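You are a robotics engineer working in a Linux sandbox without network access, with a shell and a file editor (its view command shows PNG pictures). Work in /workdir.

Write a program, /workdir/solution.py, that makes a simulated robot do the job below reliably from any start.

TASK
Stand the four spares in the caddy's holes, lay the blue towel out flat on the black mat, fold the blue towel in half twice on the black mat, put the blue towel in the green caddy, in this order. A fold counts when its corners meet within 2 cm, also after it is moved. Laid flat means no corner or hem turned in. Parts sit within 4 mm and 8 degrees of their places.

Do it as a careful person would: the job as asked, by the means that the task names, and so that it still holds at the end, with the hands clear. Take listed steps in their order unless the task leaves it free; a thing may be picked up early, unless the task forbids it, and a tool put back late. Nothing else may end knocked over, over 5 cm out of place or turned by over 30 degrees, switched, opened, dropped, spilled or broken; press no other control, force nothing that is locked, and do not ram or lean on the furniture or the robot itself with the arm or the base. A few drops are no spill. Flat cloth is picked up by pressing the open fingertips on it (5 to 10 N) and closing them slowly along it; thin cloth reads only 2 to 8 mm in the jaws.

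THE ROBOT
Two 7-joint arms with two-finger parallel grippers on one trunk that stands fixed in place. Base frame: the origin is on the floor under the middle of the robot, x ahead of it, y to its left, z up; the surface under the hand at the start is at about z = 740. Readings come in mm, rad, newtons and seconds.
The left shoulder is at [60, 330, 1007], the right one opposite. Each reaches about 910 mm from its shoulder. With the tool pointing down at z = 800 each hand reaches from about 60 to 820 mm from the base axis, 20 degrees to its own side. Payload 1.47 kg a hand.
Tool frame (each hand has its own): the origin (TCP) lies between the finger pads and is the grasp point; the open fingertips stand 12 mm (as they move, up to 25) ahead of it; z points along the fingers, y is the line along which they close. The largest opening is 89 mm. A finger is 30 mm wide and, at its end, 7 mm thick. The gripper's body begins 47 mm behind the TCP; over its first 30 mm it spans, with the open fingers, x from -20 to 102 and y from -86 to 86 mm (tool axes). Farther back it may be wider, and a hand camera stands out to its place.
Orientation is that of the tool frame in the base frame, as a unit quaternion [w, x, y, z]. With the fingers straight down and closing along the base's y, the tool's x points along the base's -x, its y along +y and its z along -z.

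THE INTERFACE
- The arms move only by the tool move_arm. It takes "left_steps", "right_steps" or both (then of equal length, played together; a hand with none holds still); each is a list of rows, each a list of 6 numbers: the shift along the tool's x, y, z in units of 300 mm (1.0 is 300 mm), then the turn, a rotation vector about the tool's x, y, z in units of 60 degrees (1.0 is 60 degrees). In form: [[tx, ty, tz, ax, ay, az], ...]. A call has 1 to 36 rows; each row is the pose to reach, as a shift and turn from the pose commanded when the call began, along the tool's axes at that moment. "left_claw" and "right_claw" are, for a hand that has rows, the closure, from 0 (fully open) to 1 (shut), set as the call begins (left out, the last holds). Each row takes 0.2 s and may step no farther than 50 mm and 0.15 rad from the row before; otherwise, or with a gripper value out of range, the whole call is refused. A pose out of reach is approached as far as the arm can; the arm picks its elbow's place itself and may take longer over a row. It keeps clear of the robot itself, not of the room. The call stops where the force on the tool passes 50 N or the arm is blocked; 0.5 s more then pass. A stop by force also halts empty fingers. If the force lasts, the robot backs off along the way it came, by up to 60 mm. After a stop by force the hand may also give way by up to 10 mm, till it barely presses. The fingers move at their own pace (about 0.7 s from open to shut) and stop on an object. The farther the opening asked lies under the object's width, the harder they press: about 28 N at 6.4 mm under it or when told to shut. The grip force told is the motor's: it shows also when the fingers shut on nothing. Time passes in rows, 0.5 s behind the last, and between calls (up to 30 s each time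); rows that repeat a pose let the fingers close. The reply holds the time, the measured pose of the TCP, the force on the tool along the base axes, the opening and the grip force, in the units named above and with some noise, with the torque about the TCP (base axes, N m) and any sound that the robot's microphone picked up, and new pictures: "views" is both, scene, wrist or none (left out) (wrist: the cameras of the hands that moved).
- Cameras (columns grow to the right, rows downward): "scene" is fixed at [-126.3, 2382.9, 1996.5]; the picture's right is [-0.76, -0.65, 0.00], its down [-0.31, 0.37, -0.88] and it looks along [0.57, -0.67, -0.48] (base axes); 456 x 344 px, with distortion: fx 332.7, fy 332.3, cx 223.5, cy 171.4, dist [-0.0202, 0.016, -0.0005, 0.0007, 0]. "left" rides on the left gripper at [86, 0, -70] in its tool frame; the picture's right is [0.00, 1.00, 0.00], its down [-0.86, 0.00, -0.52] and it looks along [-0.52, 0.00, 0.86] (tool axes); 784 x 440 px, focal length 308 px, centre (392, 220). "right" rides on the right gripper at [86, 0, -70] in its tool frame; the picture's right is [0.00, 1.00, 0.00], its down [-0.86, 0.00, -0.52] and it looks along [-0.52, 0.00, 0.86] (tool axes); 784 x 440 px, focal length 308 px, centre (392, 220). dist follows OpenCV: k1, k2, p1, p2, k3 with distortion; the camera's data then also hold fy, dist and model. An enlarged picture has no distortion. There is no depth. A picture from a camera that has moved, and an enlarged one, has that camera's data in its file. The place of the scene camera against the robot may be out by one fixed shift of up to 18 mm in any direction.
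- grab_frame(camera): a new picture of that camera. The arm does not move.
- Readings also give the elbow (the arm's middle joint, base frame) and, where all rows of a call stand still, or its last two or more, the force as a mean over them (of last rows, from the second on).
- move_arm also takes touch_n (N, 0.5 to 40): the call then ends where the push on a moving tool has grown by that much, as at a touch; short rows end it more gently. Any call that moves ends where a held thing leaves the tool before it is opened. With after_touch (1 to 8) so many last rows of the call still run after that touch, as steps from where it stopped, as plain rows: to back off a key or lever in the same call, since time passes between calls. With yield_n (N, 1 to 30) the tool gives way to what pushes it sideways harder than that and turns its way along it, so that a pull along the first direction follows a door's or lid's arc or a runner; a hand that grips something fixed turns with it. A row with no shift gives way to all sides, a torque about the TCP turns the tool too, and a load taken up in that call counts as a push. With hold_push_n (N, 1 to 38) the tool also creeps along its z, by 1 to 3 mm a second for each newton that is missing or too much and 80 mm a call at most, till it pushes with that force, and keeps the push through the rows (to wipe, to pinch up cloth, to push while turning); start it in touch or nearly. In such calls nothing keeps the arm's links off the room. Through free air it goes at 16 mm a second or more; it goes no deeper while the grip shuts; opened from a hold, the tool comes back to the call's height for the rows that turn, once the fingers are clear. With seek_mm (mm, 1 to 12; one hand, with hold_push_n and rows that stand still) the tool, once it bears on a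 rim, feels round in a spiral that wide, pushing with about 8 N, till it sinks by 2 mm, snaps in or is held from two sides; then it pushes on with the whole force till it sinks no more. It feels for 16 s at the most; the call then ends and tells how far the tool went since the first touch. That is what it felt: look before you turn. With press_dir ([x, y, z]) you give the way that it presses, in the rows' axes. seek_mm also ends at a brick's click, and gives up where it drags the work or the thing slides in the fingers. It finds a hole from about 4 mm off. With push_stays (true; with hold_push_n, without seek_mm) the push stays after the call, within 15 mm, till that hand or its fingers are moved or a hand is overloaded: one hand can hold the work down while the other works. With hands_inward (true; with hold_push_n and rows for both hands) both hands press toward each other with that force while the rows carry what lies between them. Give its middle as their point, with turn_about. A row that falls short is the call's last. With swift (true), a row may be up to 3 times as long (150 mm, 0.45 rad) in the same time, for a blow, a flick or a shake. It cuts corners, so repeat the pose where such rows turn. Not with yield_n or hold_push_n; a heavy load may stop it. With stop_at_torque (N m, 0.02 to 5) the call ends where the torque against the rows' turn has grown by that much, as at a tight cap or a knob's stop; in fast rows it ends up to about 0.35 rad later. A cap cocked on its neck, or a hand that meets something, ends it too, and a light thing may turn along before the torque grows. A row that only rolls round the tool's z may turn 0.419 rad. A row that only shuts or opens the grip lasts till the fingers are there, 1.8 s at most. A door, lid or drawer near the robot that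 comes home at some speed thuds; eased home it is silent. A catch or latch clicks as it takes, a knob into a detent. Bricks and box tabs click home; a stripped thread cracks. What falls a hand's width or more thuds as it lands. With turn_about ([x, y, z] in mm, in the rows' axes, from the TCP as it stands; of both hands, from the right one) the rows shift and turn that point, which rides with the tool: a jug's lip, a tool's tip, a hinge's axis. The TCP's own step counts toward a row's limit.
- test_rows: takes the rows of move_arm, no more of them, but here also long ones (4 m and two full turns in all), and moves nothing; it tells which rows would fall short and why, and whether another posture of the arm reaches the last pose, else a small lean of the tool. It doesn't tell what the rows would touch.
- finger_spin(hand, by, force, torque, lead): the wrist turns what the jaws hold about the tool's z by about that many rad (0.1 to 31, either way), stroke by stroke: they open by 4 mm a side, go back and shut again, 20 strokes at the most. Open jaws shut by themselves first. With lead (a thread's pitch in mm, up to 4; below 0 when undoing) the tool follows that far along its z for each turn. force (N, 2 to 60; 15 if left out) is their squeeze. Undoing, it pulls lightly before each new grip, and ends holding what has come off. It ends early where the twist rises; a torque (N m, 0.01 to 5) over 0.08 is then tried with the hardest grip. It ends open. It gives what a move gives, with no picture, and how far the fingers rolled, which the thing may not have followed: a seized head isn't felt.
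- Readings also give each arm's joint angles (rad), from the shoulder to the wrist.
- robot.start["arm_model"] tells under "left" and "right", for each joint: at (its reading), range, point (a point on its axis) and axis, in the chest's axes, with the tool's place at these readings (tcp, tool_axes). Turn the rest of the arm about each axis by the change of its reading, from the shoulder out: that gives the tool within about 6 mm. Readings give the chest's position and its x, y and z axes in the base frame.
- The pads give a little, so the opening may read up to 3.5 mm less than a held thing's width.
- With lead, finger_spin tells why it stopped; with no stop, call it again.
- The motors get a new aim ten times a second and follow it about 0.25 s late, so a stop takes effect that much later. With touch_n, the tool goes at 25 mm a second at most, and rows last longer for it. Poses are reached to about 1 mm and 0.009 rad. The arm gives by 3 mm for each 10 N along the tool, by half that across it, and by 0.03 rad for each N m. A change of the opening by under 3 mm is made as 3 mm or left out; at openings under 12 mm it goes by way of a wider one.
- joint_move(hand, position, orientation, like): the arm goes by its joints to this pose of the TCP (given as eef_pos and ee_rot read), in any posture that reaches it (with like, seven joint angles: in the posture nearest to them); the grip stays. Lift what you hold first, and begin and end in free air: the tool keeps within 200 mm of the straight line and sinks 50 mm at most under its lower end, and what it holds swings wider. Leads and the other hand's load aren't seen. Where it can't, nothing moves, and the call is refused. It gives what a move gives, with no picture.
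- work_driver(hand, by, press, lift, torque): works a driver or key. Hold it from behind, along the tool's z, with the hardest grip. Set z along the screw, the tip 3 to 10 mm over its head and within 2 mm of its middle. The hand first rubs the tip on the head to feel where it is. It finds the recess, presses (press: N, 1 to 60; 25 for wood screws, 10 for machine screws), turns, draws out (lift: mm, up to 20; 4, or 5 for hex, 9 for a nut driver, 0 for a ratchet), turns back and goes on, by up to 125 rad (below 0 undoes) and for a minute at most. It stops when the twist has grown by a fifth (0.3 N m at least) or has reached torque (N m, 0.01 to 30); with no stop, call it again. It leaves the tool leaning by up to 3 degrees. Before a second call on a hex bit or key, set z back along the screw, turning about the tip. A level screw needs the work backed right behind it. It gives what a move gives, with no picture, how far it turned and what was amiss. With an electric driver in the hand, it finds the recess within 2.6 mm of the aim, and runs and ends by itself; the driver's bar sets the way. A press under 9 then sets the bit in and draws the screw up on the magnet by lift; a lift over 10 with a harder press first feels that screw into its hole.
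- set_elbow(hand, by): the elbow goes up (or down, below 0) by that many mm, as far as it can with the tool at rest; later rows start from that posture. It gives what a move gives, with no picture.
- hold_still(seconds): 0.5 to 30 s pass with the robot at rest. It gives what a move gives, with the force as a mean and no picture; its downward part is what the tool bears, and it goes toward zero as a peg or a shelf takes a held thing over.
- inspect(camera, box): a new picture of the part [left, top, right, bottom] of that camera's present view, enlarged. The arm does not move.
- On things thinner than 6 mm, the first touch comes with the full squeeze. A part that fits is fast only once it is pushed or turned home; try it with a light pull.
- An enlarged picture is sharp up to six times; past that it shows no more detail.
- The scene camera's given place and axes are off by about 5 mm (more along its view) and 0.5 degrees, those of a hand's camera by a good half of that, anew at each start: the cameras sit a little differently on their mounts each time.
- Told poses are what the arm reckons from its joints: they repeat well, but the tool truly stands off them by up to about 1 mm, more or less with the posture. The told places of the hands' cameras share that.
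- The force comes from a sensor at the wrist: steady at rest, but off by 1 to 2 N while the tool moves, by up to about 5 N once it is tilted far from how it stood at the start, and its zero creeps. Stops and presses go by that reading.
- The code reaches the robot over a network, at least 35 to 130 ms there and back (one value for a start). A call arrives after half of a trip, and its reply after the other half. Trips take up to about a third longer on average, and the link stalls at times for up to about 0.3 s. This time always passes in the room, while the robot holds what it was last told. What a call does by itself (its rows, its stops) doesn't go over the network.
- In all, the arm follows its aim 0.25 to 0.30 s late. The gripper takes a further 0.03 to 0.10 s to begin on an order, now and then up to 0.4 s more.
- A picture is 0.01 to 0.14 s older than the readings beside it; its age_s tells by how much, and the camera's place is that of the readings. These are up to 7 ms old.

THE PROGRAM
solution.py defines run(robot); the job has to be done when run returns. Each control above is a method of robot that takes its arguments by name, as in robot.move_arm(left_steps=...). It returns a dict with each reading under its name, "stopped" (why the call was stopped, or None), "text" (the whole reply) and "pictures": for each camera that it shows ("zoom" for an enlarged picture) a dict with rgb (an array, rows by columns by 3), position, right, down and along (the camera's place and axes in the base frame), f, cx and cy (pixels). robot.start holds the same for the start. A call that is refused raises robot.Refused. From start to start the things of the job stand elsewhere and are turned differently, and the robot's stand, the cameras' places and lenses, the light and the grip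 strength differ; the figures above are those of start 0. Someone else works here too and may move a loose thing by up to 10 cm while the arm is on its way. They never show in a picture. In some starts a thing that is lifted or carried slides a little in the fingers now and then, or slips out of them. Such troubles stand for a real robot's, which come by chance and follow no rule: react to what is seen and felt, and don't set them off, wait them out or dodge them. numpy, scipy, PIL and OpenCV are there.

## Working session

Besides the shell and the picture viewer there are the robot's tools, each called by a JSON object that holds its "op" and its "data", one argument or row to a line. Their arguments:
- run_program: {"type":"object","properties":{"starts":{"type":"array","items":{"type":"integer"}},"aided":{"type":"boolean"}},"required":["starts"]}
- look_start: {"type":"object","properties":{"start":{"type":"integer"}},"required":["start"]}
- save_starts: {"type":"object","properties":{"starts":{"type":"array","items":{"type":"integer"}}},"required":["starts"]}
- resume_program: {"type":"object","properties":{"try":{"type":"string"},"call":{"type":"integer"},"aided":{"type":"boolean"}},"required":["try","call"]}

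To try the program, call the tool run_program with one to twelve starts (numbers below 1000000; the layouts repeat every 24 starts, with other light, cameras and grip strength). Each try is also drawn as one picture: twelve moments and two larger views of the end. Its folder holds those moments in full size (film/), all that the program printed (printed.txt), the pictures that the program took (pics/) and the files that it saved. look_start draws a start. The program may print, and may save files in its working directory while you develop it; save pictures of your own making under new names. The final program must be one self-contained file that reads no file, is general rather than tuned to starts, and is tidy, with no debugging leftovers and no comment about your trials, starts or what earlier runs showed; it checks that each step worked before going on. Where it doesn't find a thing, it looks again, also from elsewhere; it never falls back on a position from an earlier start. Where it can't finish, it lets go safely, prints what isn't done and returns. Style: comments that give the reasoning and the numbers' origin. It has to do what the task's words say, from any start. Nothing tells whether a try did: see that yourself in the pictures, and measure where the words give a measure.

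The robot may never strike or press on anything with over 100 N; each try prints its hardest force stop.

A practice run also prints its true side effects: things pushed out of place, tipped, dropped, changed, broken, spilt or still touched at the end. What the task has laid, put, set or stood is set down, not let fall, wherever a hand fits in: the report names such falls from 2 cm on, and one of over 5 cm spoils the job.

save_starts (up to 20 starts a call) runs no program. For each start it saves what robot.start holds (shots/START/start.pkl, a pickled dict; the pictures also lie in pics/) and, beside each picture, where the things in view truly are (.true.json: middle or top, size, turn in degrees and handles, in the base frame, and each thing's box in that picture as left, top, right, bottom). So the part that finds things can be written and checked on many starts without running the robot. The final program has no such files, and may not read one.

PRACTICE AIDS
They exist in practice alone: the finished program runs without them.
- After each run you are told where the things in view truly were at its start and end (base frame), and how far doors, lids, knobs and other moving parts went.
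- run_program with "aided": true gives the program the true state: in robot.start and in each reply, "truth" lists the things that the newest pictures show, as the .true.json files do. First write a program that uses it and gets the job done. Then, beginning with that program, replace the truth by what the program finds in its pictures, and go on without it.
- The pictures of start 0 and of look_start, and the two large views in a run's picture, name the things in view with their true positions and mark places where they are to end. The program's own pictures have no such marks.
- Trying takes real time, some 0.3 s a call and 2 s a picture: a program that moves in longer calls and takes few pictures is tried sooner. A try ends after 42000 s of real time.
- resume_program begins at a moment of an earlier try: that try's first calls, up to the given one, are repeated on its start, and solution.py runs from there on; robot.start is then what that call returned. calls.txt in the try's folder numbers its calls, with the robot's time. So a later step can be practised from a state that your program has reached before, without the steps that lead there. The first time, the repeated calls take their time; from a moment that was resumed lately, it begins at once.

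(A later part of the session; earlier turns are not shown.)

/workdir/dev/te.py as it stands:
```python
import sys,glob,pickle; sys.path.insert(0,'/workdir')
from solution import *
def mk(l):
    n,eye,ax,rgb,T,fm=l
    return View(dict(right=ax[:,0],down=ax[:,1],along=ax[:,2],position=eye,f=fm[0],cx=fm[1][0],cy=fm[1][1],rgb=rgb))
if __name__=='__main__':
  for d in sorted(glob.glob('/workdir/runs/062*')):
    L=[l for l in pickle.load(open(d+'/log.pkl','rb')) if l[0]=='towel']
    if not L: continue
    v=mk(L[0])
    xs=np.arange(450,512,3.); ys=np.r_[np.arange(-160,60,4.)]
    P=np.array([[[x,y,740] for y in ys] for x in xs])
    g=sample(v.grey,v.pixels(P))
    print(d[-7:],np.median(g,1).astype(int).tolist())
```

```bash
cd /workdir/src && cat b_find.py c_spares.py
```

```text
# ---------------------------------------------------------------------------------- finding things

# rings: (radius, height) of the coloured part of the body. plain: from where to where it is white or steel.
# hole: its width in the caddy's block. grip: how far above its foot a spare is taken, near its top so
# that the fingers clear the block.
Spare = namedtuple('Spare', 'name colour width height rings plain hole grip')
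TUBE = Spare('tube spanner', None, 22, 70, ((11, 0), (11, 70)), (0, 70), 23.3, 60)
POT = Spare('grease pot', 'blue', 41, 54, ((20, 14), (21.5, 54)), (0, 14), 41.3, 48)
CARTON = Spare('plug carton', 'yellow', 24, 75, ((17, 0), (17, 75)), (0, 0), 25.5, 63)
PHIAL = Spare('oil phial', 'orange', 32, 84, ((16, 0), (16, 61), (11, 67)), (30, 57), 33.4, 59)
# The narrow gaps between the holes suit this order best.
SPARES = (TUBE, POT, CARTON, PHIAL)

# foot: the middle of the bottom face. heading: of a side if it stands, of its top if it lies.
# misfit: how far (mm) the outline seen is from the one expected.
Place = namedtuple('Place', 'foot heading lying misfit')
Caddy = namedtuple('Caddy', 'box block holes')   # the box heads toward the block's end
Bench = namedtuple('Bench', 'mat edge')          # edge: the x of the table's near edge


def find_mat(view):
    """The mat is the large patch darker than the table (0.6 times as bright) and without colour."""
    grid = np.stack(np.meshgrid(np.arange(400., 1000, 2), np.arange(-500., 400, 2), [MAT]), -1)[:, :, 0]
    pixels = view.pixels(grid)
    grey, saturation = sample(view.grey, pixels), sample(view.saturation, pixels)
    plain = view.inside(pixels) & (saturation < 0.2)
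    ahead = plain & (pixels[..., 1] < 250)         # the fingers begin below this row
    limit = cv2.threshold(grey[ahead].clip(0, 255).astype(np.uint8), 0, 255, cv2.THRESH_OTSU)[0]
    level = np.median(grey[ahead & (grey < limit)])
    found = patches(opened(plain & (grey < 1.28 * level) & (grey > 0.72 * level), 15), 150 ** 2)
    if found:
        mat = Box.around((found[0] - .5) * 2 + grid[0, 0, :2])
        if area_of(found[0]) * 4 > 0.7 * mat.length * mat.width:
            return mat


def find_edge(view, mat):
    """The table's near edge is the change of colour before the mat that runs along the mat's whole width."""
    points = np.array([[mat.point(-mat.length / 2 - before, left, TABLE) for left in np.arange(-0.5, 0.5, 0.01) * mat.width]
                       for before in range(10, 80)])
    colours = np.array([sample(np.log(view.rgb[..., channel] + 10), view.pixels(points)) for channel in range(3)])
    change = np.median(gaussian_filter1d(colours, 1.5, axis=1, order=1), 2)
    return points[np.linalg.norm(change, axis=0).argmax(), :, 0].mean()


def white_balance(view, area):
    """The gains that make an area grey on the whole."""
    grid = [area.point(ahead * area.length, left * area.width)
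            for ahead in np.linspace(-0.2, 0.4, 20) for left in np.linspace(-0.4, 0.4, 30)]
    pixels = view.pixels(grid)
    columns, rows = pixels[view.inside(pixels)].astype(int).T
    colour = np.median(view.rgb[rows, columns], 0)
    return colour.mean() / colour


def find_caddy(view):
    """The green tray, and the wooden block across one end of it."""
    green = opened(view.mask('green'), 2)
    found = patches(cv2.dilate(green, np.ones((3, 3))), 2000)
    if not found or not view.inside(found[0]).all():
        return None
    box = Box.around(view.on_level(found[0], CADDY_RIM))
    if box.width > box.length:
        box = Box.around(view.on_level(found[0], CADDY_RIM), box.heading + 90)
    rows, columns = np.nonzero(opened(view.mask('wood') & (view.saturation < COLOURS['orange'][2])))
    wood = view.on_level(np.c_[columns, rows] + .5, BLOCK_TOP)
    wood = wood[box.holds(wood)]
    if len(wood) < 200:
        return None
    if np.median(box.local(wood)[:, 0]) < 0:
        box = box._replace(heading=wrap(box.heading + 180))
    # The block takes up the last 60 mm of the tray.
    return Caddy(box, Box(box.point(box.length / 2 - 32), box.heading, 60, box.width), {})


def outline_of(spare, width, heading, count=32):
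    """Points along the outline of a spare's cross-section, or of its hole."""
    ring = circle(width / 2, count)
    if spare is CARTON:
        ring = (ring * (width / 2) / np.abs(ring).max(1, keepdims=True)) @ turn(UP, -heading)[:2, :2]
    return np.c_[ring, np.zeros(count)]


def contrast(view, image, centres, outer, inner):
    """How much higher the image is on the outer outline than on the inner, all the way round.

    It is the mean of the two weakest of eight sectors, so a mere arc of an edge does not count.
    """
    step = sample(image, view.pixels(centres[:, None] + outer)) - sample(image, view.pixels(centres[:, None] + inner))
    return np.sort(step.reshape(len(centres), 8, -1).mean(2), 1)[:, :2].mean(1)


def best_spot(score, box, z, step=1.5):
    """Where in the box the score is highest: first on a grid, then to a fifth of a millimetre."""
    def grid(reach_ahead, reach_left, step):
        ahead, left = np.meshgrid(np.arange(-reach_ahead, reach_ahead, step), np.arange(-reach_left, reach_left, step))
        return np.c_[ahead.ravel(), left.ravel(), 0 * left.ravel()] @ turn(UP, -box.heading)

    spots = box.point(z=z) + grid(box.length / 2, box.width / 2, step)
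    spots = spots[score(spots).argmax()] + grid(3, 3, 0.2)
    scores = score(spots)
    return spots[scores >= scores.max() - 0.1 * abs(scores.max())].mean(0), scores.max()


def find_hole(view, caddy, spare):
    """The middle of the spare's hole: the spot with wood all round an outline of its size."""
    wood = np.log(view.rgb[..., 0] + 10)          # the block's top is redder and lighter than any hole
    outer, inner = (outline_of(spare, spare.hole + more, caddy.box.heading) for more in (3, -3))
    hole, score = best_spot(lambda spots: contrast(view, wood, spots, outer, inner), caddy.block, BLOCK_TOP)
    DBG['hole'] = score  #DBG
    return hole if score > 0.25 else None


def middle_of(spare, place):
    return place.foot + spare.height / 2 * (toward(place.heading) if place.lying else UP)


def fit_standing(view, spare, pixels):
    """The place where the standing spare's outline matches that of these pixels best.

    Convex outlines are compared by how far they reach in each of 24 directions.
    """
    ways = circle(1, 24)
    section = circle(1, 4, 45) if spare is CARTON else circle(1, 24)
    body = np.vstack([np.c_[radius * section, np.full(len(section), z)] for radius, z in spare.rings])
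    reach = (pixels @ ways.T).max(0) + 0.5
    rough = view.on_level((pixels.min(0) + pixels.max(0)) / 2, MAT + 25)
    scale = (view.eye[2] - MAT - 25) / view.focal

    def misfit(values):
        return scale * ((view.pixels(at_height(values, MAT) + body @ turn(UP, -values[2])) @ ways.T).max(0) - reach)

    fit = min((least_squares(misfit, [*rough[:2], heading], loss='soft_l1', max_nfev=25) for heading in (0, 45)),
              key=lambda fit: fit.cost)
    return Place(at_height(fit.x, MAT), fit.x[2], False, float(np.sqrt(np.mean(fit.fun ** 2))))


def find_lying(view, spare, area):
    """A lying spare is a bar lighter than what is round it, with its colour and its plain part in their order."""
    reach = np.arange(-50, 51, 2.)
    grid = np.array([[area.point(ahead, left, MAT + spare.width / 2) for left in np.arange(-50, area.width + 51, 2) - area.width / 2]
                     for ahead in np.arange(-50, area.length + 51, 2) - area.length / 2])
    pixels = view.pixels(grid)
    light = sample(np.log(view.value + 10), pixels)
    if spare is TUBE:                                 # no colour at all may be near, as the carton can glare white
        colour = cv2.dilate(sample(np.float32(view.saturation > 0.35), pixels), np.ones((7, 7)))
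    else:
        colour = sample(np.float32(view.mask(spare.colour)), pixels)
    length, best = spare.rings[-1][1], (-np.inf,)
    for heading in range(0, 180 if spare in (TUBE, CARTON) else 360, 4):
        along, across = (np.stack(np.meshgrid(reach, reach, indexing='ij'), -1) @ turn(UP, heading)[:2, :2]).transpose(2, 0, 1)
        outside = np.maximum(np.abs(along) - length / 2, np.abs(across) - spare.width / 2)
        bar, rim = outside < 0, np.abs(outside - 3) < 3
        order = np.where((spare.plain[0] < along + length / 2) & (along + length / 2 < spare.plain[1]), -1, 1)
        score = (cv2.filter2D(light, -1, bar / bar.sum() - rim / rim.sum())
                 + cv2.filter2D(colour, -1, order * bar / bar.sum()))[25:-25, 25:-25]
        spot = np.unravel_index(score.argmax(), score.shape)
        best = max(best, (score[spot], heading + area.heading, spot))
    score, heading, spot = best
    DBG['lying'] = score  #DBG
    return Place(grid[25:, 25:][spot] - length / 2 * toward(heading), heading, True, 0.) if score > 0.62 else None


def find_tube(view, area):
    """A standing tube shows as a bright ring round a dark bore."""
    light = np.log(view.grey + 10)
    ring, bore, beside = (outline_of(TUBE, width, 0, 16) for width in (20, 13, 27))

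    def score(spots):
        return np.minimum(contrast(view, light, spots, ring, bore), contrast(view, light, spots, ring, beside) + 0.3)

    top, strength = best_spot(score, area, MAT + TUBE.height, 2)
    DBG['tube'] = strength  #DBG
    return Place(at_height(top, MAT), 0., False, 0.) if strength > 0.35 else None


def find_standing(view, spare, area):
    """The place within the area where the spare's colour looks most like it standing, or None."""
    if spare is TUBE:
        return find_tube(view, area)
    # Glare bleaches parts of a top, and the label parts the phial's colour in two; both lie within 18 mm of colour.
    mask = opened(view.mask(spare.colour), 2)
    size = int(36 * view.focal / (view.eye[2] - MAT - 30)) | 1
    near = cv2.dilate(mask, cv2.getStructuringElement(cv2.MORPH_ELLIPSE, (size, size)))
    if spare is not PHIAL:
        mask |= opened(near & (view.value > 215) & (view.saturation < 0.45), 5)
    count, labels = cv2.connectedComponents(near if spare is PHIAL else cv2.dilate(mask, np.ones((5, 5))))
    places = []
    for label in range(1, count):
        rows, columns = np.nonzero(mask & (labels == label))
        pixels = np.c_[columns, rows] + .5
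        size = len(pixels) * ((view.eye[2] - MAT - 30) / view.focal) ** 2
        if 150 < size < 9000 and area.holds(view.on_level(pixels.mean(0), MAT + 30)):
            places.append(fit_standing(view, spare, pixels))
    return min(places, key=lambda place: place.misfit, default=None)


def find_below(view, spare, area):
    """A spare's place from straight above, where only a standing one fits its outline to within 2 mm."""
    place = find_standing(view, spare, area)
    lies = place.misfit > 2 if place else spare is TUBE
    return find_lying(view, spare, area) if lies else place


# ---------------------------------------------------------------------------------- the bench

# From 430 mm up a camera takes in 600 by 1100 mm; its fingers hide only what is nearer than x = 540.
LOOKOUT = {hand: np.array([600., 200. * SIDE[hand], MAT + 430]) for hand in HANDS}
# Other viewpoints, as offsets from the first.
ELSEWHERE = np.array([[0, 0, 0], [70, 0, -40], [-40, 90, -20], [50, 170, -50], [40, -110, -30]], float)


def park(rig, hand):
    """Draws a hand back toward its shoulder, out of the other's way."""
    rig.move({hand: (np.array([450., 330. * SIDE[hand] - 60 * (hand == 'right') * SIDE[hand], 1120.]), tool(0, LOOK_DOWN))})


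def look_from(rig, hand, eye, axes=tool(0, LOOK_DOWN), jaws=None):
    rig.move({hand: looking(eye, axes)}, jaws, rest=1)
    return rig.view(hand)


def search(rig, finder, what):
    """Applies a finder to the right camera's view of the bench, from one place after another."""
    for offset in ELSEWHERE:
        found = finder(look_from(rig, 'right', LOOKOUT['right'] + offset, jaws=WIDE))
        if found is not None:
            return found
    raise Setback(f'{what} is not to be seen')


def set_up(rig):
    """Brings both cameras over the bench, calibrates them and returns the bench."""
    for hand in HANDS:
        rig.posture(hand, looking(LOOKOUT[hand]))
    views = {hand: rig.view(hand) for hand in HANDS}
    for hand in HANDS:
        rig.calibrate(hand, [View(rig.robot.start['pictures'][hand]), views[hand]])
    park(rig, 'left')
    # The bench as a whole is grey enough to find the mat by; the mat then gives the exact balance.
    rig.gains['right'] = white_balance(views['right'], around(LOOKOUT['right'] + [90, 150, 0], 400))
    mat = search(rig, find_mat, 'the mat')
    rig.gains = {hand: white_balance(views[hand], mat) for hand in HANDS}
    note('SETUP', repr(dict(mat=[mat.centre.round(1).tolist(), *np.round(mat[1:], 1).tolist()], shift={h: v.round(2).tolist() for h, v in rig.shift.items()}, gains={h: v.round(3).tolist() for h, v in rig.gains.items()})))  #DBG
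    return Bench(mat, find_edge(rig.view('right'), mat))


# ---------------------------------------------------------------------------------- the spares

LEAN = 25                     # with this lean the arm reaches the block, and the camera sees the hole
CLEAR = MAT + 135             # at this height of the TCP the fingers pass over every standing spare
ROOM = 14                     # the jaws open this much wider than a spare to go down round it


def clearance(point, axes, opening, others):
    """The least gap between the gripper and other spares, given as {spare: place}."""
    # A finger is 8 mm thick at its tip and its links stand out more and more toward the body.
    shell = [(x, side * (opening / 2 + out), z) for side in (1, -1) for x in (-15, 0, 15)
             for z, out in ((20, 0), (20, 8), (0, 9), (-12, 14), (-25, 24), (-40, 40))]
    shell += [(x, y, z) for x in (-20, 20, 60, 102) for y in range(-60, 61, 30) for z in (-47, -77)]
    shell = point + np.array(shell) @ axes.T
    gap = 50.
    for spare, place in others.items():
        way = toward(place.heading) if place.lying else UP
        along = (shell - place.foot) @ way
        beside = np.linalg.norm(shell - place.foot - along[:, None] * way, axis=1) - spare.rings[-1][0] - 3 * (spare is PHIAL)
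        gap = min(gap, np.maximum(beside, np.maximum(along - spare.height, -along)).min())
    return gap


def grasp_of(spare, place, heading):
    """The spare is held by the ends of the pads, 14 mm ahead of the TCP."""
    axes = tool(heading, LEAN)
    return place.foot + spare.grip * UP - 14 * axes[:, 2], axes


def best_heading(rig, spare, place, others):
    """The heading that leaves the fingers most room, else the easiest, and that room."""
    easy = bearing('right', place.foot) / 2
    if spare is CARTON:
        headings = [wrap(place.heading, 90) + quarter for quarter in (-90, 0, 90)]
    else:
        headings = range(-40, 81, 10)
    rooms = {heading: clearance(*grasp_of(spare, place, heading), spare.width + ROOM, others)
             for heading in headings
             if -50 <= heading <= 85 and rig.reaches('right', grasp_of(spare, place, heading))}
    if not rooms:
        return easy, -50.
    heading = max(rooms, key=lambda heading: min(rooms[heading], 12) - 0.05 * abs(heading - easy))
    return heading, rooms[heading]


def look_down_on(rig, spare, place, others):
    """A spare's place from close above it; it may have been moved or have fallen over."""
    for _ in range(3):
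        middle = at_height(middle_of(spare, place), CLEAR + 100)
        view = look_from(rig, 'right', middle, tool(best_heading(rig, spare, place, others)[0], LEAN), spare.width + ROOM)
        place = find_below(view, spare, around(middle, 110))
        if place is None:
            raise Setback(f'the {spare.name} is no longer where it was')
        if distance(middle_of(spare, place)[:2], middle[:2]) < 8:
            break
    return place


def holds(rig, spare):
    return -1.8 < rig.opening('right') - spare.width < 3


def check_held(rig, spare):
    if not holds(rig, spare):
        raise Setback(f'the {spare.name} is not in the jaws')


def go_round(rig, spare, pose):
    """Lowers the open fingers on either side of a spare, gently, in case it has been moved."""
    rig.move({'right': pose}, step=5, touch_n=4)
    if rig.stopped:
        raise Setback(f'a finger met something beside the {spare.name}')


def close_on(rig, spare, point):
    """Closes the jaws; returns where the given point of the spare then is in the tool's frame."""
    # 3 mm under the width holds firmly and spares the carton.
    rig.grip('right', spare.width - 3)
    check_held(rig, spare)
    held = rig.axes('right').T @ (point - rig.position('right'))
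    return held * [1, 0, 1]                        # the jaws have centred it


def pick(rig, spare, place, others):
    """Grips a standing spare; returns where its foot is in the tool's frame."""
    point, axes = grasp_of(spare, place, best_heading(rig, spare, place, others)[0])
    rig.move({'right': (at_height(point, CLEAR), axes)})
    go_round(rig, spare, (point, axes))
    view = rig.view('right')
    seen = find_standing(view, spare, around(place.foot, 30))
    note('between', spare.name, seen and (seen.foot - place.foot, seen.misfit))  #DBG
    if seen is None or distance(seen.foot, place.foot) > 6:
        keep(view, 'not between', [place.foot], true=False)  #DBG
        raise Setback(f'the {spare.name} is not between the fingers')
    return close_on(rig, spare, place.foot)


def lower_to_touch(rig, depth, force=3):
    rig.move({'right': (rig.position('right') - depth * UP, None)}, step=4, touch_n=force)


def insert(rig, spare, held, caddy):
    """Carries the held spare to its hole and lets it down to the caddy's floor; returns the hole."""
    # The carton has to be square to its hole. The tube's is next to the wall, which the wrist
    # keeps off by leaning toward it.
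    axes = tool(caddy.box.heading - 20 * (spare is TUBE), LEAN)

    def over(point, z):
        return at_height(point, z) - axes @ held, axes

    def foot():
        return rig.position('right') + rig.axes('right') @ held

    high = MAT + PHIAL.height + 10
    front = -55 * toward(caddy.box.heading)
    hole = caddy.holes[spare]
    rig.rise('right', high - foot()[2])
    rig.move({'right': [over(hole + front, high), over(hole + front, BLOCK_TOP + 25)]}, rest=2)
    check_held(rig, spare)
    hole = find_hole(rig.view('right'), Caddy(caddy.box, around(hole, 24), None), spare)
    if hole is None:
        raise Setback(f'the hole for the {spare.name} is no longer where it was')
    rig.move({'right': [over(hole, BLOCK_TOP + 25), over(hole, BLOCK_TOP + 12)]}, rest=1)
    # The arm misses a pose by up to 1 mm and half a degree, and the hole is only 0.7 mm wider a side.
    rig.move({'right': (rig.position('right') + at_height(hole, BLOCK_TOP + 12) - foot(), None)}, rest=1)
    lower_to_touch(rig, foot()[2] - CADDY_FLOOR + 1.5)
    note('first touch', spare.name, foot() - hole, rig.opening('right'))  #DBG
    if rig.stopped and foot()[2] > CADDY_FLOOR + 6:
        check_held(rig, spare)
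        rig.play({'right': [rig.pose('right')] * 4}, hold_push_n=6, seek_mm=4,
                 press_dir=(rig.axes('right').T @ -UP).tolist())
        note('seek', foot() - hole, str(rig.stopped)[30:100])  #DBG
    check_held(rig, spare)
    # It may have slid in the jaws, so half of the hole's depth is taken as being in.
    if foot()[2] > BLOCK_TOP - 14:
        raise Setback(f'the {spare.name} did not go into its hole')
    return hole


def let_go(rig, spare, room=5):
    """Opens just enough to be free, as the gaps beside a seated spare are 14 mm, and draws off."""
    rig.grip('right', spare.width + room)
    rig.move({'right': (at_height(rig.position('right'), CLEAR + 5), None)}, step=25)


def put_back(rig, spare, pose):
    """Stands the held spare where it was taken from, so that it can be gripped afresh."""
    high = pose[0][2] + PHIAL.height + 10
    rig.move({'right': [(at_height(rig.position('right'), high), None), (at_height(pose[0], high), pose[1]),
                        raised(pose, 20)]})
    lower_to_touch(rig, 30)
    let_go(rig, spare, ROOM)


def seat(rig, spare, place, others, caddy):
    held = pick(rig, spare, place, others)
    taken = rig.pose('right')
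    try:
        hole = insert(rig, spare, held, caddy)
    except Setback:
        if holds(rig, spare):
            put_back(rig, spare, taken)
        raise
    let_go(rig, spare)
    # From straight above only its top shows, and that has to lie over the hole.
    view = look_from(rig, 'right', at_height(hole, CLEAR + 108), tool(caddy.box.heading - 20 * (spare is TUBE), LEAN))
    seen = find_standing(view, spare, around(hole, 36))
    note('seated', spare.name, seen and (seen.foot - hole, seen.misfit))  #DBG
    if seen is None or distance(seen.foot[:2], hole[:2]) > 7:
        keep(view, 'not seated')  #DBG
        raise Setback(f'the {spare.name} does not stand in its hole')


WAIST = 35                    # this far from its foot, any of the spares is near its balance


def grip_lying(rig, spare, waist, axes, opening):
    """Grips a lying spare with the fingertips 3 mm over the mat; returns the pose."""
    pose = at_height(waist, MAT + 3 + 15 * abs(axes[2, 0])) - finger_length(spare.width) * axes[:, 2], axes
    rig.move({'right': [raised(pose, 110), raised(pose, 45)]}, opening)
    go_round(rig, spare, pose)
    close_on(rig, spare, waist)
    return pose


def line_up(rig, spare, place, spot):
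    """Lays a fallen spare on the spot, along the arm's bearing; returns its new place."""
    waist = place.foot + WAIST * toward(place.heading)
    easy = bearing('right', waist)
    axes = reach_down(rig, 'right', waist, easy + wrap(place.heading - easy, 180))
    if axes is None:
        raise Setback(f'the {spare.name} lies out of reach')
    # Where the reach keeps the jaws askew to it, they open wider and turn it as they close.
    askew = wrap(place.heading - heading_of(axes[:, 0]))
    slant = np.radians(min(abs(wrap(askew, 180)), 50))
    point = grip_lying(rig, spare, waist, axes, spare.width / np.cos(slant) + 30 * np.tan(slant) + ROOM)[0]
    swing = turn(UP, bearing('right', spot) - heading_of(axes[:, 0]))
    goal = at_height(spot, waist[2]) + swing @ (point - waist), swing @ axes
    rig.move({'right': [raised((point, axes), 50), raised(goal, 50), raised(goal, 8)]})
    lower_to_touch(rig, 9)
    check_held(rig, spare)
    let_go(rig, spare, ROOM)
    heading = bearing('right', spot) + 180 * (abs(askew) > 90)
    return Place(at_height(spot, waist[2]) - WAIST * toward(heading), heading, True, 0.)


def stand_up(rig, spare, place):
    """Stands up a spare that lies along the arm's bearing, by a quarter turn of the wrist."""
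    waist = place.foot + WAIST * toward(place.heading)
    easy = bearing('right', waist)
    # Leaning back by more than this, the camera would come too near the mat.
    first, last = (-20, 70) if abs(wrap(place.heading - easy)) < 90 else (60, -30)
    rest = outstretched('right', at_height(waist, CLEAR + 20), 10)
    rig.posture('right', rest)
    point, axes = grip_lying(rig, spare, waist, tool(easy, first), spare.width + ROOM)
    upright = tool(easy, last)
    goal = at_height(waist, MAT) - upright @ axes.T @ (place.foot - point), upright
    rig.move({'right': [raised((point, axes), 45), raised(goal, 35), raised(goal, 12)]})
    lower_to_touch(rig, 25)
    check_held(rig, spare)
    let_go(rig, spare, ROOM)
    rig.move({'right': rest})


def raise_fallen(rig, spare, place, others, mat, feet):
    """Stands a fallen spare up on the near part of the mat, where the hand can lean both ways."""
    # The ends of the tube and the carton look alike, but the foot stays near to where it was.
    middle = middle_of(spare, place)
    if spare in (TUBE, CARTON) and (middle - feet.get(spare, place.foot)) @ toward(place.heading) < 0:
        place = place._replace(foot=2 * middle - place.foot, heading=place.heading + 180)
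    spot = max((mat.point(-120, left) for left in (-70, -115, -25)),
               key=lambda spot: min([150] + [distance(spot, middle_of(*other)) for other in others.items()]))
    place = line_up(rig, spare, place, spot)
    feet[spare] = place.foot
    stand_up(rig, spare, place)


def survey_holes(rig):
    """Finds the caddy with the holes that are empty, and the spares that stand in the others."""
    caddy = search(rig, find_caddy, 'the caddy')
    view = look_from(rig, 'right', caddy.block.point(-40, 10, CLEAR + 125))
    holes = {spare: find_hole(view, caddy, spare) for spare in SPARES}
    seated = [spare for spare in SPARES if holes[spare] is None and find_standing(view, spare, caddy.block)]
    return caddy._replace(holes={spare: hole for spare, hole in holes.items() if hole is not None}), seated


def survey_spares(rig, mat, wanted):
    """Roughly where the wanted spares are. They may have been moved 100 mm, or have fallen off the mat."""
    area = mat._replace(length=mat.length + 40, width=mat.width + 160)
    places = {}

    def finder(view):
        for spare in wanted:
            place = places.get(spare) or find_standing(view, spare, area) or spare is TUBE and find_lying(view, spare, area)
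            if place:
                places[spare] = place
        keep(view, 'survey', [middle_of(s, p) for s, p in places.items()], true=False)  #DBG
        return places if len(places) == len(wanted) else None

    try:
        return search(rig, finder, 'a spare')
    except Setback:
        return places


def free_right_hand(rig):
    """Sets down what the right hand holds and rises clear of the spares."""
    if rig.reply['right_grip_force'] > 5 and rig.opening('right') > TUBE.width - 2:
        lower_to_touch(rig, max(rig.position('right')[2] - MAT - 25, 1))
    rig.grip('right', min(rig.opening('right') + 8, WIDE))
    rig.move({'right': (at_height(rig.position('right'), max(CLEAR + 40, rig.position('right')[2])), None)})


def stand_spares(rig, mat):
    """Seats one spare after another; returns the names of those that it could not."""
    wanted, caddy = list(SPARES), None
    feet, fallen, setbacks = {}, set(), Counter()
    feet = DBG.get('feet', feet)  #DBG
    for _ in range(DBG.get('goes', 24)):
        spare = None
        try:
            if caddy is None:
                caddy, seated = survey_holes(rig)
                wanted = [spare for spare in wanted if spare not in seated]
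            if not wanted:
                break
            places = survey_spares(rig, mat, wanted)
            others = {spare: {s: p for s, p in places.items() if s is not spare} for spare in places}
            ready = [spare for spare in wanted if spare in places and spare in caddy.holes]
            if not ready:
                raise Setback('no spare with an empty hole is to be seen')
            # Take the first in order round which the fingers have 4 mm, else the one with most room.
            # The fallen need much room and so come last; one that keeps failing gives way to the others.
            spare = max(ready, key=lambda s: min(best_heading(rig, s, places[s], others[s])[1], 4)
                        - 100 * (s in fallen) - 20 * (setbacks[s] // 2))
            place = look_down_on(rig, spare, places[spare], others[spare])
            note('place', spare.name, place.foot, place.heading, place.lying, place.misfit, TRUTH.get(spare.name, {}).get('centre'))  #DBG
            if not place.lying:
                feet[spare] = place.foot
                seat(rig, spare, place, others[spare], caddy)
                wanted.remove(spare)
            elif fallen | {spare} >= set(ready) or spare in fallen:
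                raise_fallen(rig, spare, place, others[spare], mat, feet)
                fallen.discard(spare)
            else:
                fallen.add(spare)
        except Setback as setback:
            print(f'Trying again: {setback}.')
            note('SETBACK', setback)  #DBG
            caddy = None
            setbacks[spare] += 1
            free_right_hand(rig)
    return [spare.name for spare in wanted]
```

```bash
cd /workdir && ls runs | tail -30; cat dev/n.sh; cat dev/tc.py; cat dev/cz.py; cat dev/lg.py; ls dev; ls
```

```text
074_start2
075_start2
076_start2
077_start2
078_start2
079_start2
080_start2
081_start2
082_start2
083_start2
084_start2
085_start2
086_start2
087_start2
088_start0
088_start1
088_start15
088_start2
088_start21
088_start23
088_start4
088_start6
089_start0
089_start1
089_start15
089_start2
089_start21
089_start23
089_start4
089_start6
#!/bin/bash
# n.sh RUN cols width : notes + pictures
cd /workdir/dev; rm -f /tmp/a.png; cat ../runs/$1*/notes.txt | tail -n +3 | grep -v "^[a-z]\| level " | sed -e 's/Box(centre=array(//; s/heading=//; s/length=//; s/width=//; s/\(\.[0-9]\)[0-9]*/\1/g' | cut -c1-160; python3 tc.py $1 . ${2:-4} ${3:-440} "1:"
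import sys,glob,cv2,pickle,numpy as np,re
# tc.py RUNGLOB name-regex cols size [slice]: kept pictures, one row per run, cropped round the blue
ds=sorted((d for g in sys.argv[1].split(',') for d in glob.glob(f'/workdir/runs/{g}*')),key=lambda d:(d.split('_')[0],int(d.split('start')[-1]))); cols=int(sys.argv[3]); W=int(sys.argv[4]); H=W*3//4; ims=[]
for d in ds:
    try: names=[l[0] for l in pickle.load(open(d+'/log.pkl','rb'))]
    except Exception: continue
    ps=[(d+'/top%03d.png'%(i+1),n,i+1) for i,n in enumerate(names) if re.search(sys.argv[2],n)]
    if len(sys.argv)>5: ps=eval('ps[%s]'%sys.argv[5])
    for p,n,i in ps:
        im=cv2.imread(p)
        if im.shape[:2]==(440,784) and n in('towel','flat','folded'): im=im[0:300,190:590]
        k=min(W/im.shape[1],H/im.shape[0]); im=cv2.resize(im,None,fx=k,fy=k,interpolation=cv2.INTER_AREA)
        o=np.zeros((H,W,3),np.uint8); o[:min(H,im.shape[0]),:min(W,im.shape[1])]=im[:H,:W]
        cv2.putText(o,'%s/%d %s'%(d.split('start')[-1],i,n),(5,H-6),0,0.5,(0,255,255)); ims.append(o)
    while len(ims)%cols and len(ps)>1: ims.append(np.zeros((H,W,3),np.uint8))
while len(ims)%cols: ims.append(ims[0]*0)
cv2.imwrite('/tmp/a.png',np.vstack([np.hstack(ims[i:i+cols]) for i in range(0,len(ims),cols)])); print(len(ims))
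import sys,glob,pickle,re; sys.path.insert(0,'/workdir')
from te import *
# cz.py RUN regex cols size half : crops round the towel's true middle, enlarged
ims=[]; W=int(sys.argv[4]); half=float(sys.argv[5])
for d in sorted((d for g in sys.argv[1].split(',') for d in glob.glob(f'/workdir/runs/{g}*')),key=lambda d:(d.split('_')[0],int(d.split('start')[-1]))):
    try: L=pickle.load(open(d+'/log.pkl','rb'))
    except Exception: continue
    L=[(i,l) for i,l in enumerate(L) if re.search(sys.argv[2],l[0])]
    if len(sys.argv)>6: L=eval('L[%s]'%sys.argv[6])
    for i,l in L:
        v=mk(l); m=v.mask('towel'); f=patches(m)
        if not f: continue
        c=(f[0].min(0)+f[0].max(0))/2; h=max(half,(f[0].max(0)-f[0].min(0)).max()/2+6); k=W/2/h
        M=np.array([[k,0,W/2-k*c[0]],[0,k,W/2-k*c[1]]]); im=cv2.warpAffine(np.clip(l[3][:,:,::-1]*(200/np.percentile(l[3][m],99)),0,255).astype(np.uint8),M,(W,W),flags=cv2.INTER_CUBIC)
        t=l[4].get('blue towel')
        if t:
            for j,p in enumerate(t['own_corners']):
                q=tuple(map(int,M@np.r_[v.pixels(p)-.5,1])); cv2.circle(im,q,2,(0,0,255),-1)
        cv2.putText(im,'%s/%d %s'%(d.split('start')[-1],i+1,l[0]),(5,W-6),0,0.5,(0,255,255)); ims.append(im)
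cols=int(sys.argv[3])
while len(ims)%cols: ims.append(ims[0]*0)
cv2.imwrite('/tmp/a.png',np.vstack([np.hstack(ims[i:i+cols]) for i in range(0,len(ims),cols)])); print(len(ims))
import pickle,glob,numpy as np,cv2
for f in ('a_base','b_find','c_spares','d_1see','d_2handle','d_3spread','dbg'): exec(open('/workdir/src/%s.py'%f).read())
note=keep=towel=scene=lambda *a,**k:None
mat=Box(np.array([690,-85,MAT]),0,370,390)
def views(pat,name='towel'):
    for d in sorted(d for p in pat.split(',') for d in glob.glob(f'/workdir/runs/{p}*')):
        try: L=pickle.load(open(d+'/log.pkl','rb'))
        except Exception: continue
        for i,l in enumerate(L):
            n,eye,A,rgb,tr=l[:5]
            if n==name:
                f,c=l[5] if len(l)>5 else (308,(392,220))
                yield d[-11:].split('/')[-1].replace('_start','.')+'/%d'%(i+1),View(dict(right=A[:,0],down=A[:,1],along=A[:,2],position=eye,f=f,cx=c[0],cy=c[1],rgb=rgb)),tr
AREA=mat._replace(centre=mat.point(0, 90), length=mat.length + 160, width=mat.width + 270)
def sheet(ims,cols):
    ims=list(ims)
    while len(ims)%cols: ims.append(ims[0]*0)
    cv2.imwrite('/tmp/a.png',np.vstack([np.hstack(ims[i:i+cols]) for i in range(0,len(ims),cols)]))
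both.sh
c1.py
c2.py
c3.py
c4.py
crop.py
cz.py
e1.py
e10.py
e11.py
e12.py
e13.py
e14.py
e15.py
e16.py
e17.py
e18.py
e19.py
e2.py
e20.py
e21.py
e22.py
e23.py
e24.py
e25.py
e26.py
e27.py
e28.py
e29.py
e3.py
e30.py
e31.py
e32.py
e33.py
e4.py
e5.py
e6.py
e7.py
e8.py
e9.py
fm.py
k1.py
k10.py
k11.py
k12.py
k13.py
k14.py
k15.py
k16.py
k17.py
k18.py
k19.py
k2.py
k20.py
k21.py
k22.py
k23.py
k3.py
k4.py
k5.py
k6.py
k7.py
k8.py
k9.py
lg.py
lib0.py
lib1.py
lib2.py
m1.py
m2.py
m3.py
m4.py
mk.sh
mock.py
n.sh
old_d1_air.py
old_d2_air.py
old_d2_pleat.py
old_d4_pageturn.py
pin.py
pol.py
sh.py
sim.py
tc.py
te.py
tp.py
tv.py
viz.py
__pycache__
dev
pics
runs
shots
solution.py
src
start0
tab.py
```

```bash
cd /workdir/runs && grep -v " level " 071_start17/notes.txt | tail -42 | cut -c1-190; tail -25 071_start17/calls.txt | cut -c1-150
```

```text
956 #487 TOWEL pinched [[762, 81, 758], [734, -113, 774], [464, -115, 671], [460, 140, 700]] 774
956 #487 SETBACK the left hand has no cloth in it
967 #494 TOWEL  [[757, 82, 760], [747, -119, 763], [466, -115, 670], [460, 140, 700]] 768
967 #494 area 76.5 78.0 [(68, 11), (104, 6), (97, 2), (82, 11)] real 2986.8
981 #502 pinch [0.0, 2.6]
981 #502 TOWEL pinched [[769, 76, 761], [736, -112, 778], [456, -122, 682], [459, 134, 700]] 778
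981 #502 SETBACK the left hand has no cloth in it
992 #509 TOWEL  [[767, 78, 761], [757, -122, 763], [458, -122, 681], [459, 134, 700]] 768
992 #509 area 80.4 81.0 [(88, 18), (87, 9), (94, 7), (61, 16)] real 3030.4
1006 #517 SETBACK a move was stopped (stopped in row 1 (left hand): the held thing left the tool; the commanded pose is now the measured one)
1016 #524 TOWEL  [[782, 78, 755], [761, -123, 760], [461, -126, 686], [463, 131, 704]] 768
1016 #524 area 81.1 82.0 [(88, 18), (86, 11), (79, 15), (52, 21)] real 3072.6
1034 #530 SETBACK a move was stopped (stopped in row 1 (left hand): the held thing left the tool; the commanded pose is now the measured one)
1047 #537 TOWEL  [[781, 84, 755], [767, -106, 752], [458, -122, 700], [463, 133, 708]] 765
1047 #537 area 80.4 81.0 [(89, 19), (82, 10), (63, 17), (75, 8)] real 3135.0
1065 #544 pinch [3.2, 1.6]
1065 #544 TOWEL pinched [[776, 85, 773], [748, -106, 772], [451, -126, 711], [462, 130, 721]] 773
1072 #547 span 202.7 [3.2, 1.6]
1079 #550 span 206.2 [3.2, 1.6]
1079 #550 draw on
1095 #558 TOWEL  [[731, 81, 761], [722, -144, 768], [465, -150, 647], [460, 107, 667]] 769
1095 #558 area 68.2 69.0 [(87, 2), (93, 2), (80, 9), (89, 2)] real 3271.8
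1109 #566 pinch [2.6, 1.9]
1109 #566 TOWEL pinched [[748, 77, 753], [714, -138, 780], [471, -157, 654], [462, 99, 670]] 780
1116 #569 span 157.9 [2.6, 1.9]
1122 #572 span 157.6 [2.6, 1.9]
1122 #572 draw on
1139 #580 TOWEL  [[738, 148, 748], [737, -88, 756], [464, -117, 666], [467, 140, 657]] 759
1139 #580 area 71.7 73.0 [(90, 1), (105, 1), (88, 3), (81, 11)] real 3406.2
1157 #588 pinch [1.6, 2.6]
1157 #588 TOWEL pinched [[722, 155, 749], [734, -88, 759], [460, -118, 688], [468, 138, 669]] 774
1163 #591 span 192.6 [1.9, 2.6]
1168 #594 span 198.8 [1.9, 2.6]
1168 #594 draw on
1186 #602 TOWEL  [[501, 129, 741], [493, -122, 741], [633, -139, 749], [619, 117, 756]] 760
1186 #602 area 69.1 66.0 [(78, 8), (92, 2), (94, 2), (90, 0)] real 3552.2
1203 #608 pinch [3.5, 1.3]
1203 #608 TOWEL pinched [[512, 125, 741], [502, -127, 743], [633, -129, 748], [646, 126, 758]] 774
1210 #611 SETBACK the right hand has no cloth in it
1212 #612 POSTURE right [ 440. -310. 1100.] [0.05, -0.68, 0.0, 2.4, 0.0, 0.98, 0.0] [0.26, -0.11, -0.04, 1.75, -0.11, 1.34, 1.2] [79.9, -326.8, 1304.0]
1212 #612 SETBACK2 the right arm was stopped (stopped (left hand): the held thing left the tool; the commanded pose is now the measured one)
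1221 #620 POSTURE right [ 492.3   30.  1048.7] [0.82, 0.01, 0.0, 1.95, -0.52, 0.86, 1.09] [0.69, 0.01, 0.13, 1.95, -0.52, 0.86, 1.09] [98.1, -289.9, 1298.9]
604 1193.6 s move_arm
605 1195.2 s move_arm
606 1196.3 s move_arm
607 1202.2 s move_arm
608 1203.3 s move_arm
609 1204.3 s move_arm
610 1207.2 s move_arm
611 1209.7 s move_arm
612 1211.5 s joint_move
613 1214.6 s joint_move
614 1216.1 s joint_move
615 1217.5 s move_arm
616 1217.7 s grab_frame
617 1218.8 s joint_move
618 1219.7 s move_arm
619 1219.8 s grab_frame
620 1221.2 s joint_move
621 1222.2 s move_arm
622 1222.3 s grab_frame
623 1223.7 s joint_move
624 1224.6 s move_arm
625 1224.7 s grab_frame
626 1227.3 s joint_move
627 1228.2 s move_arm
628 1228.3 s grab_frame
```

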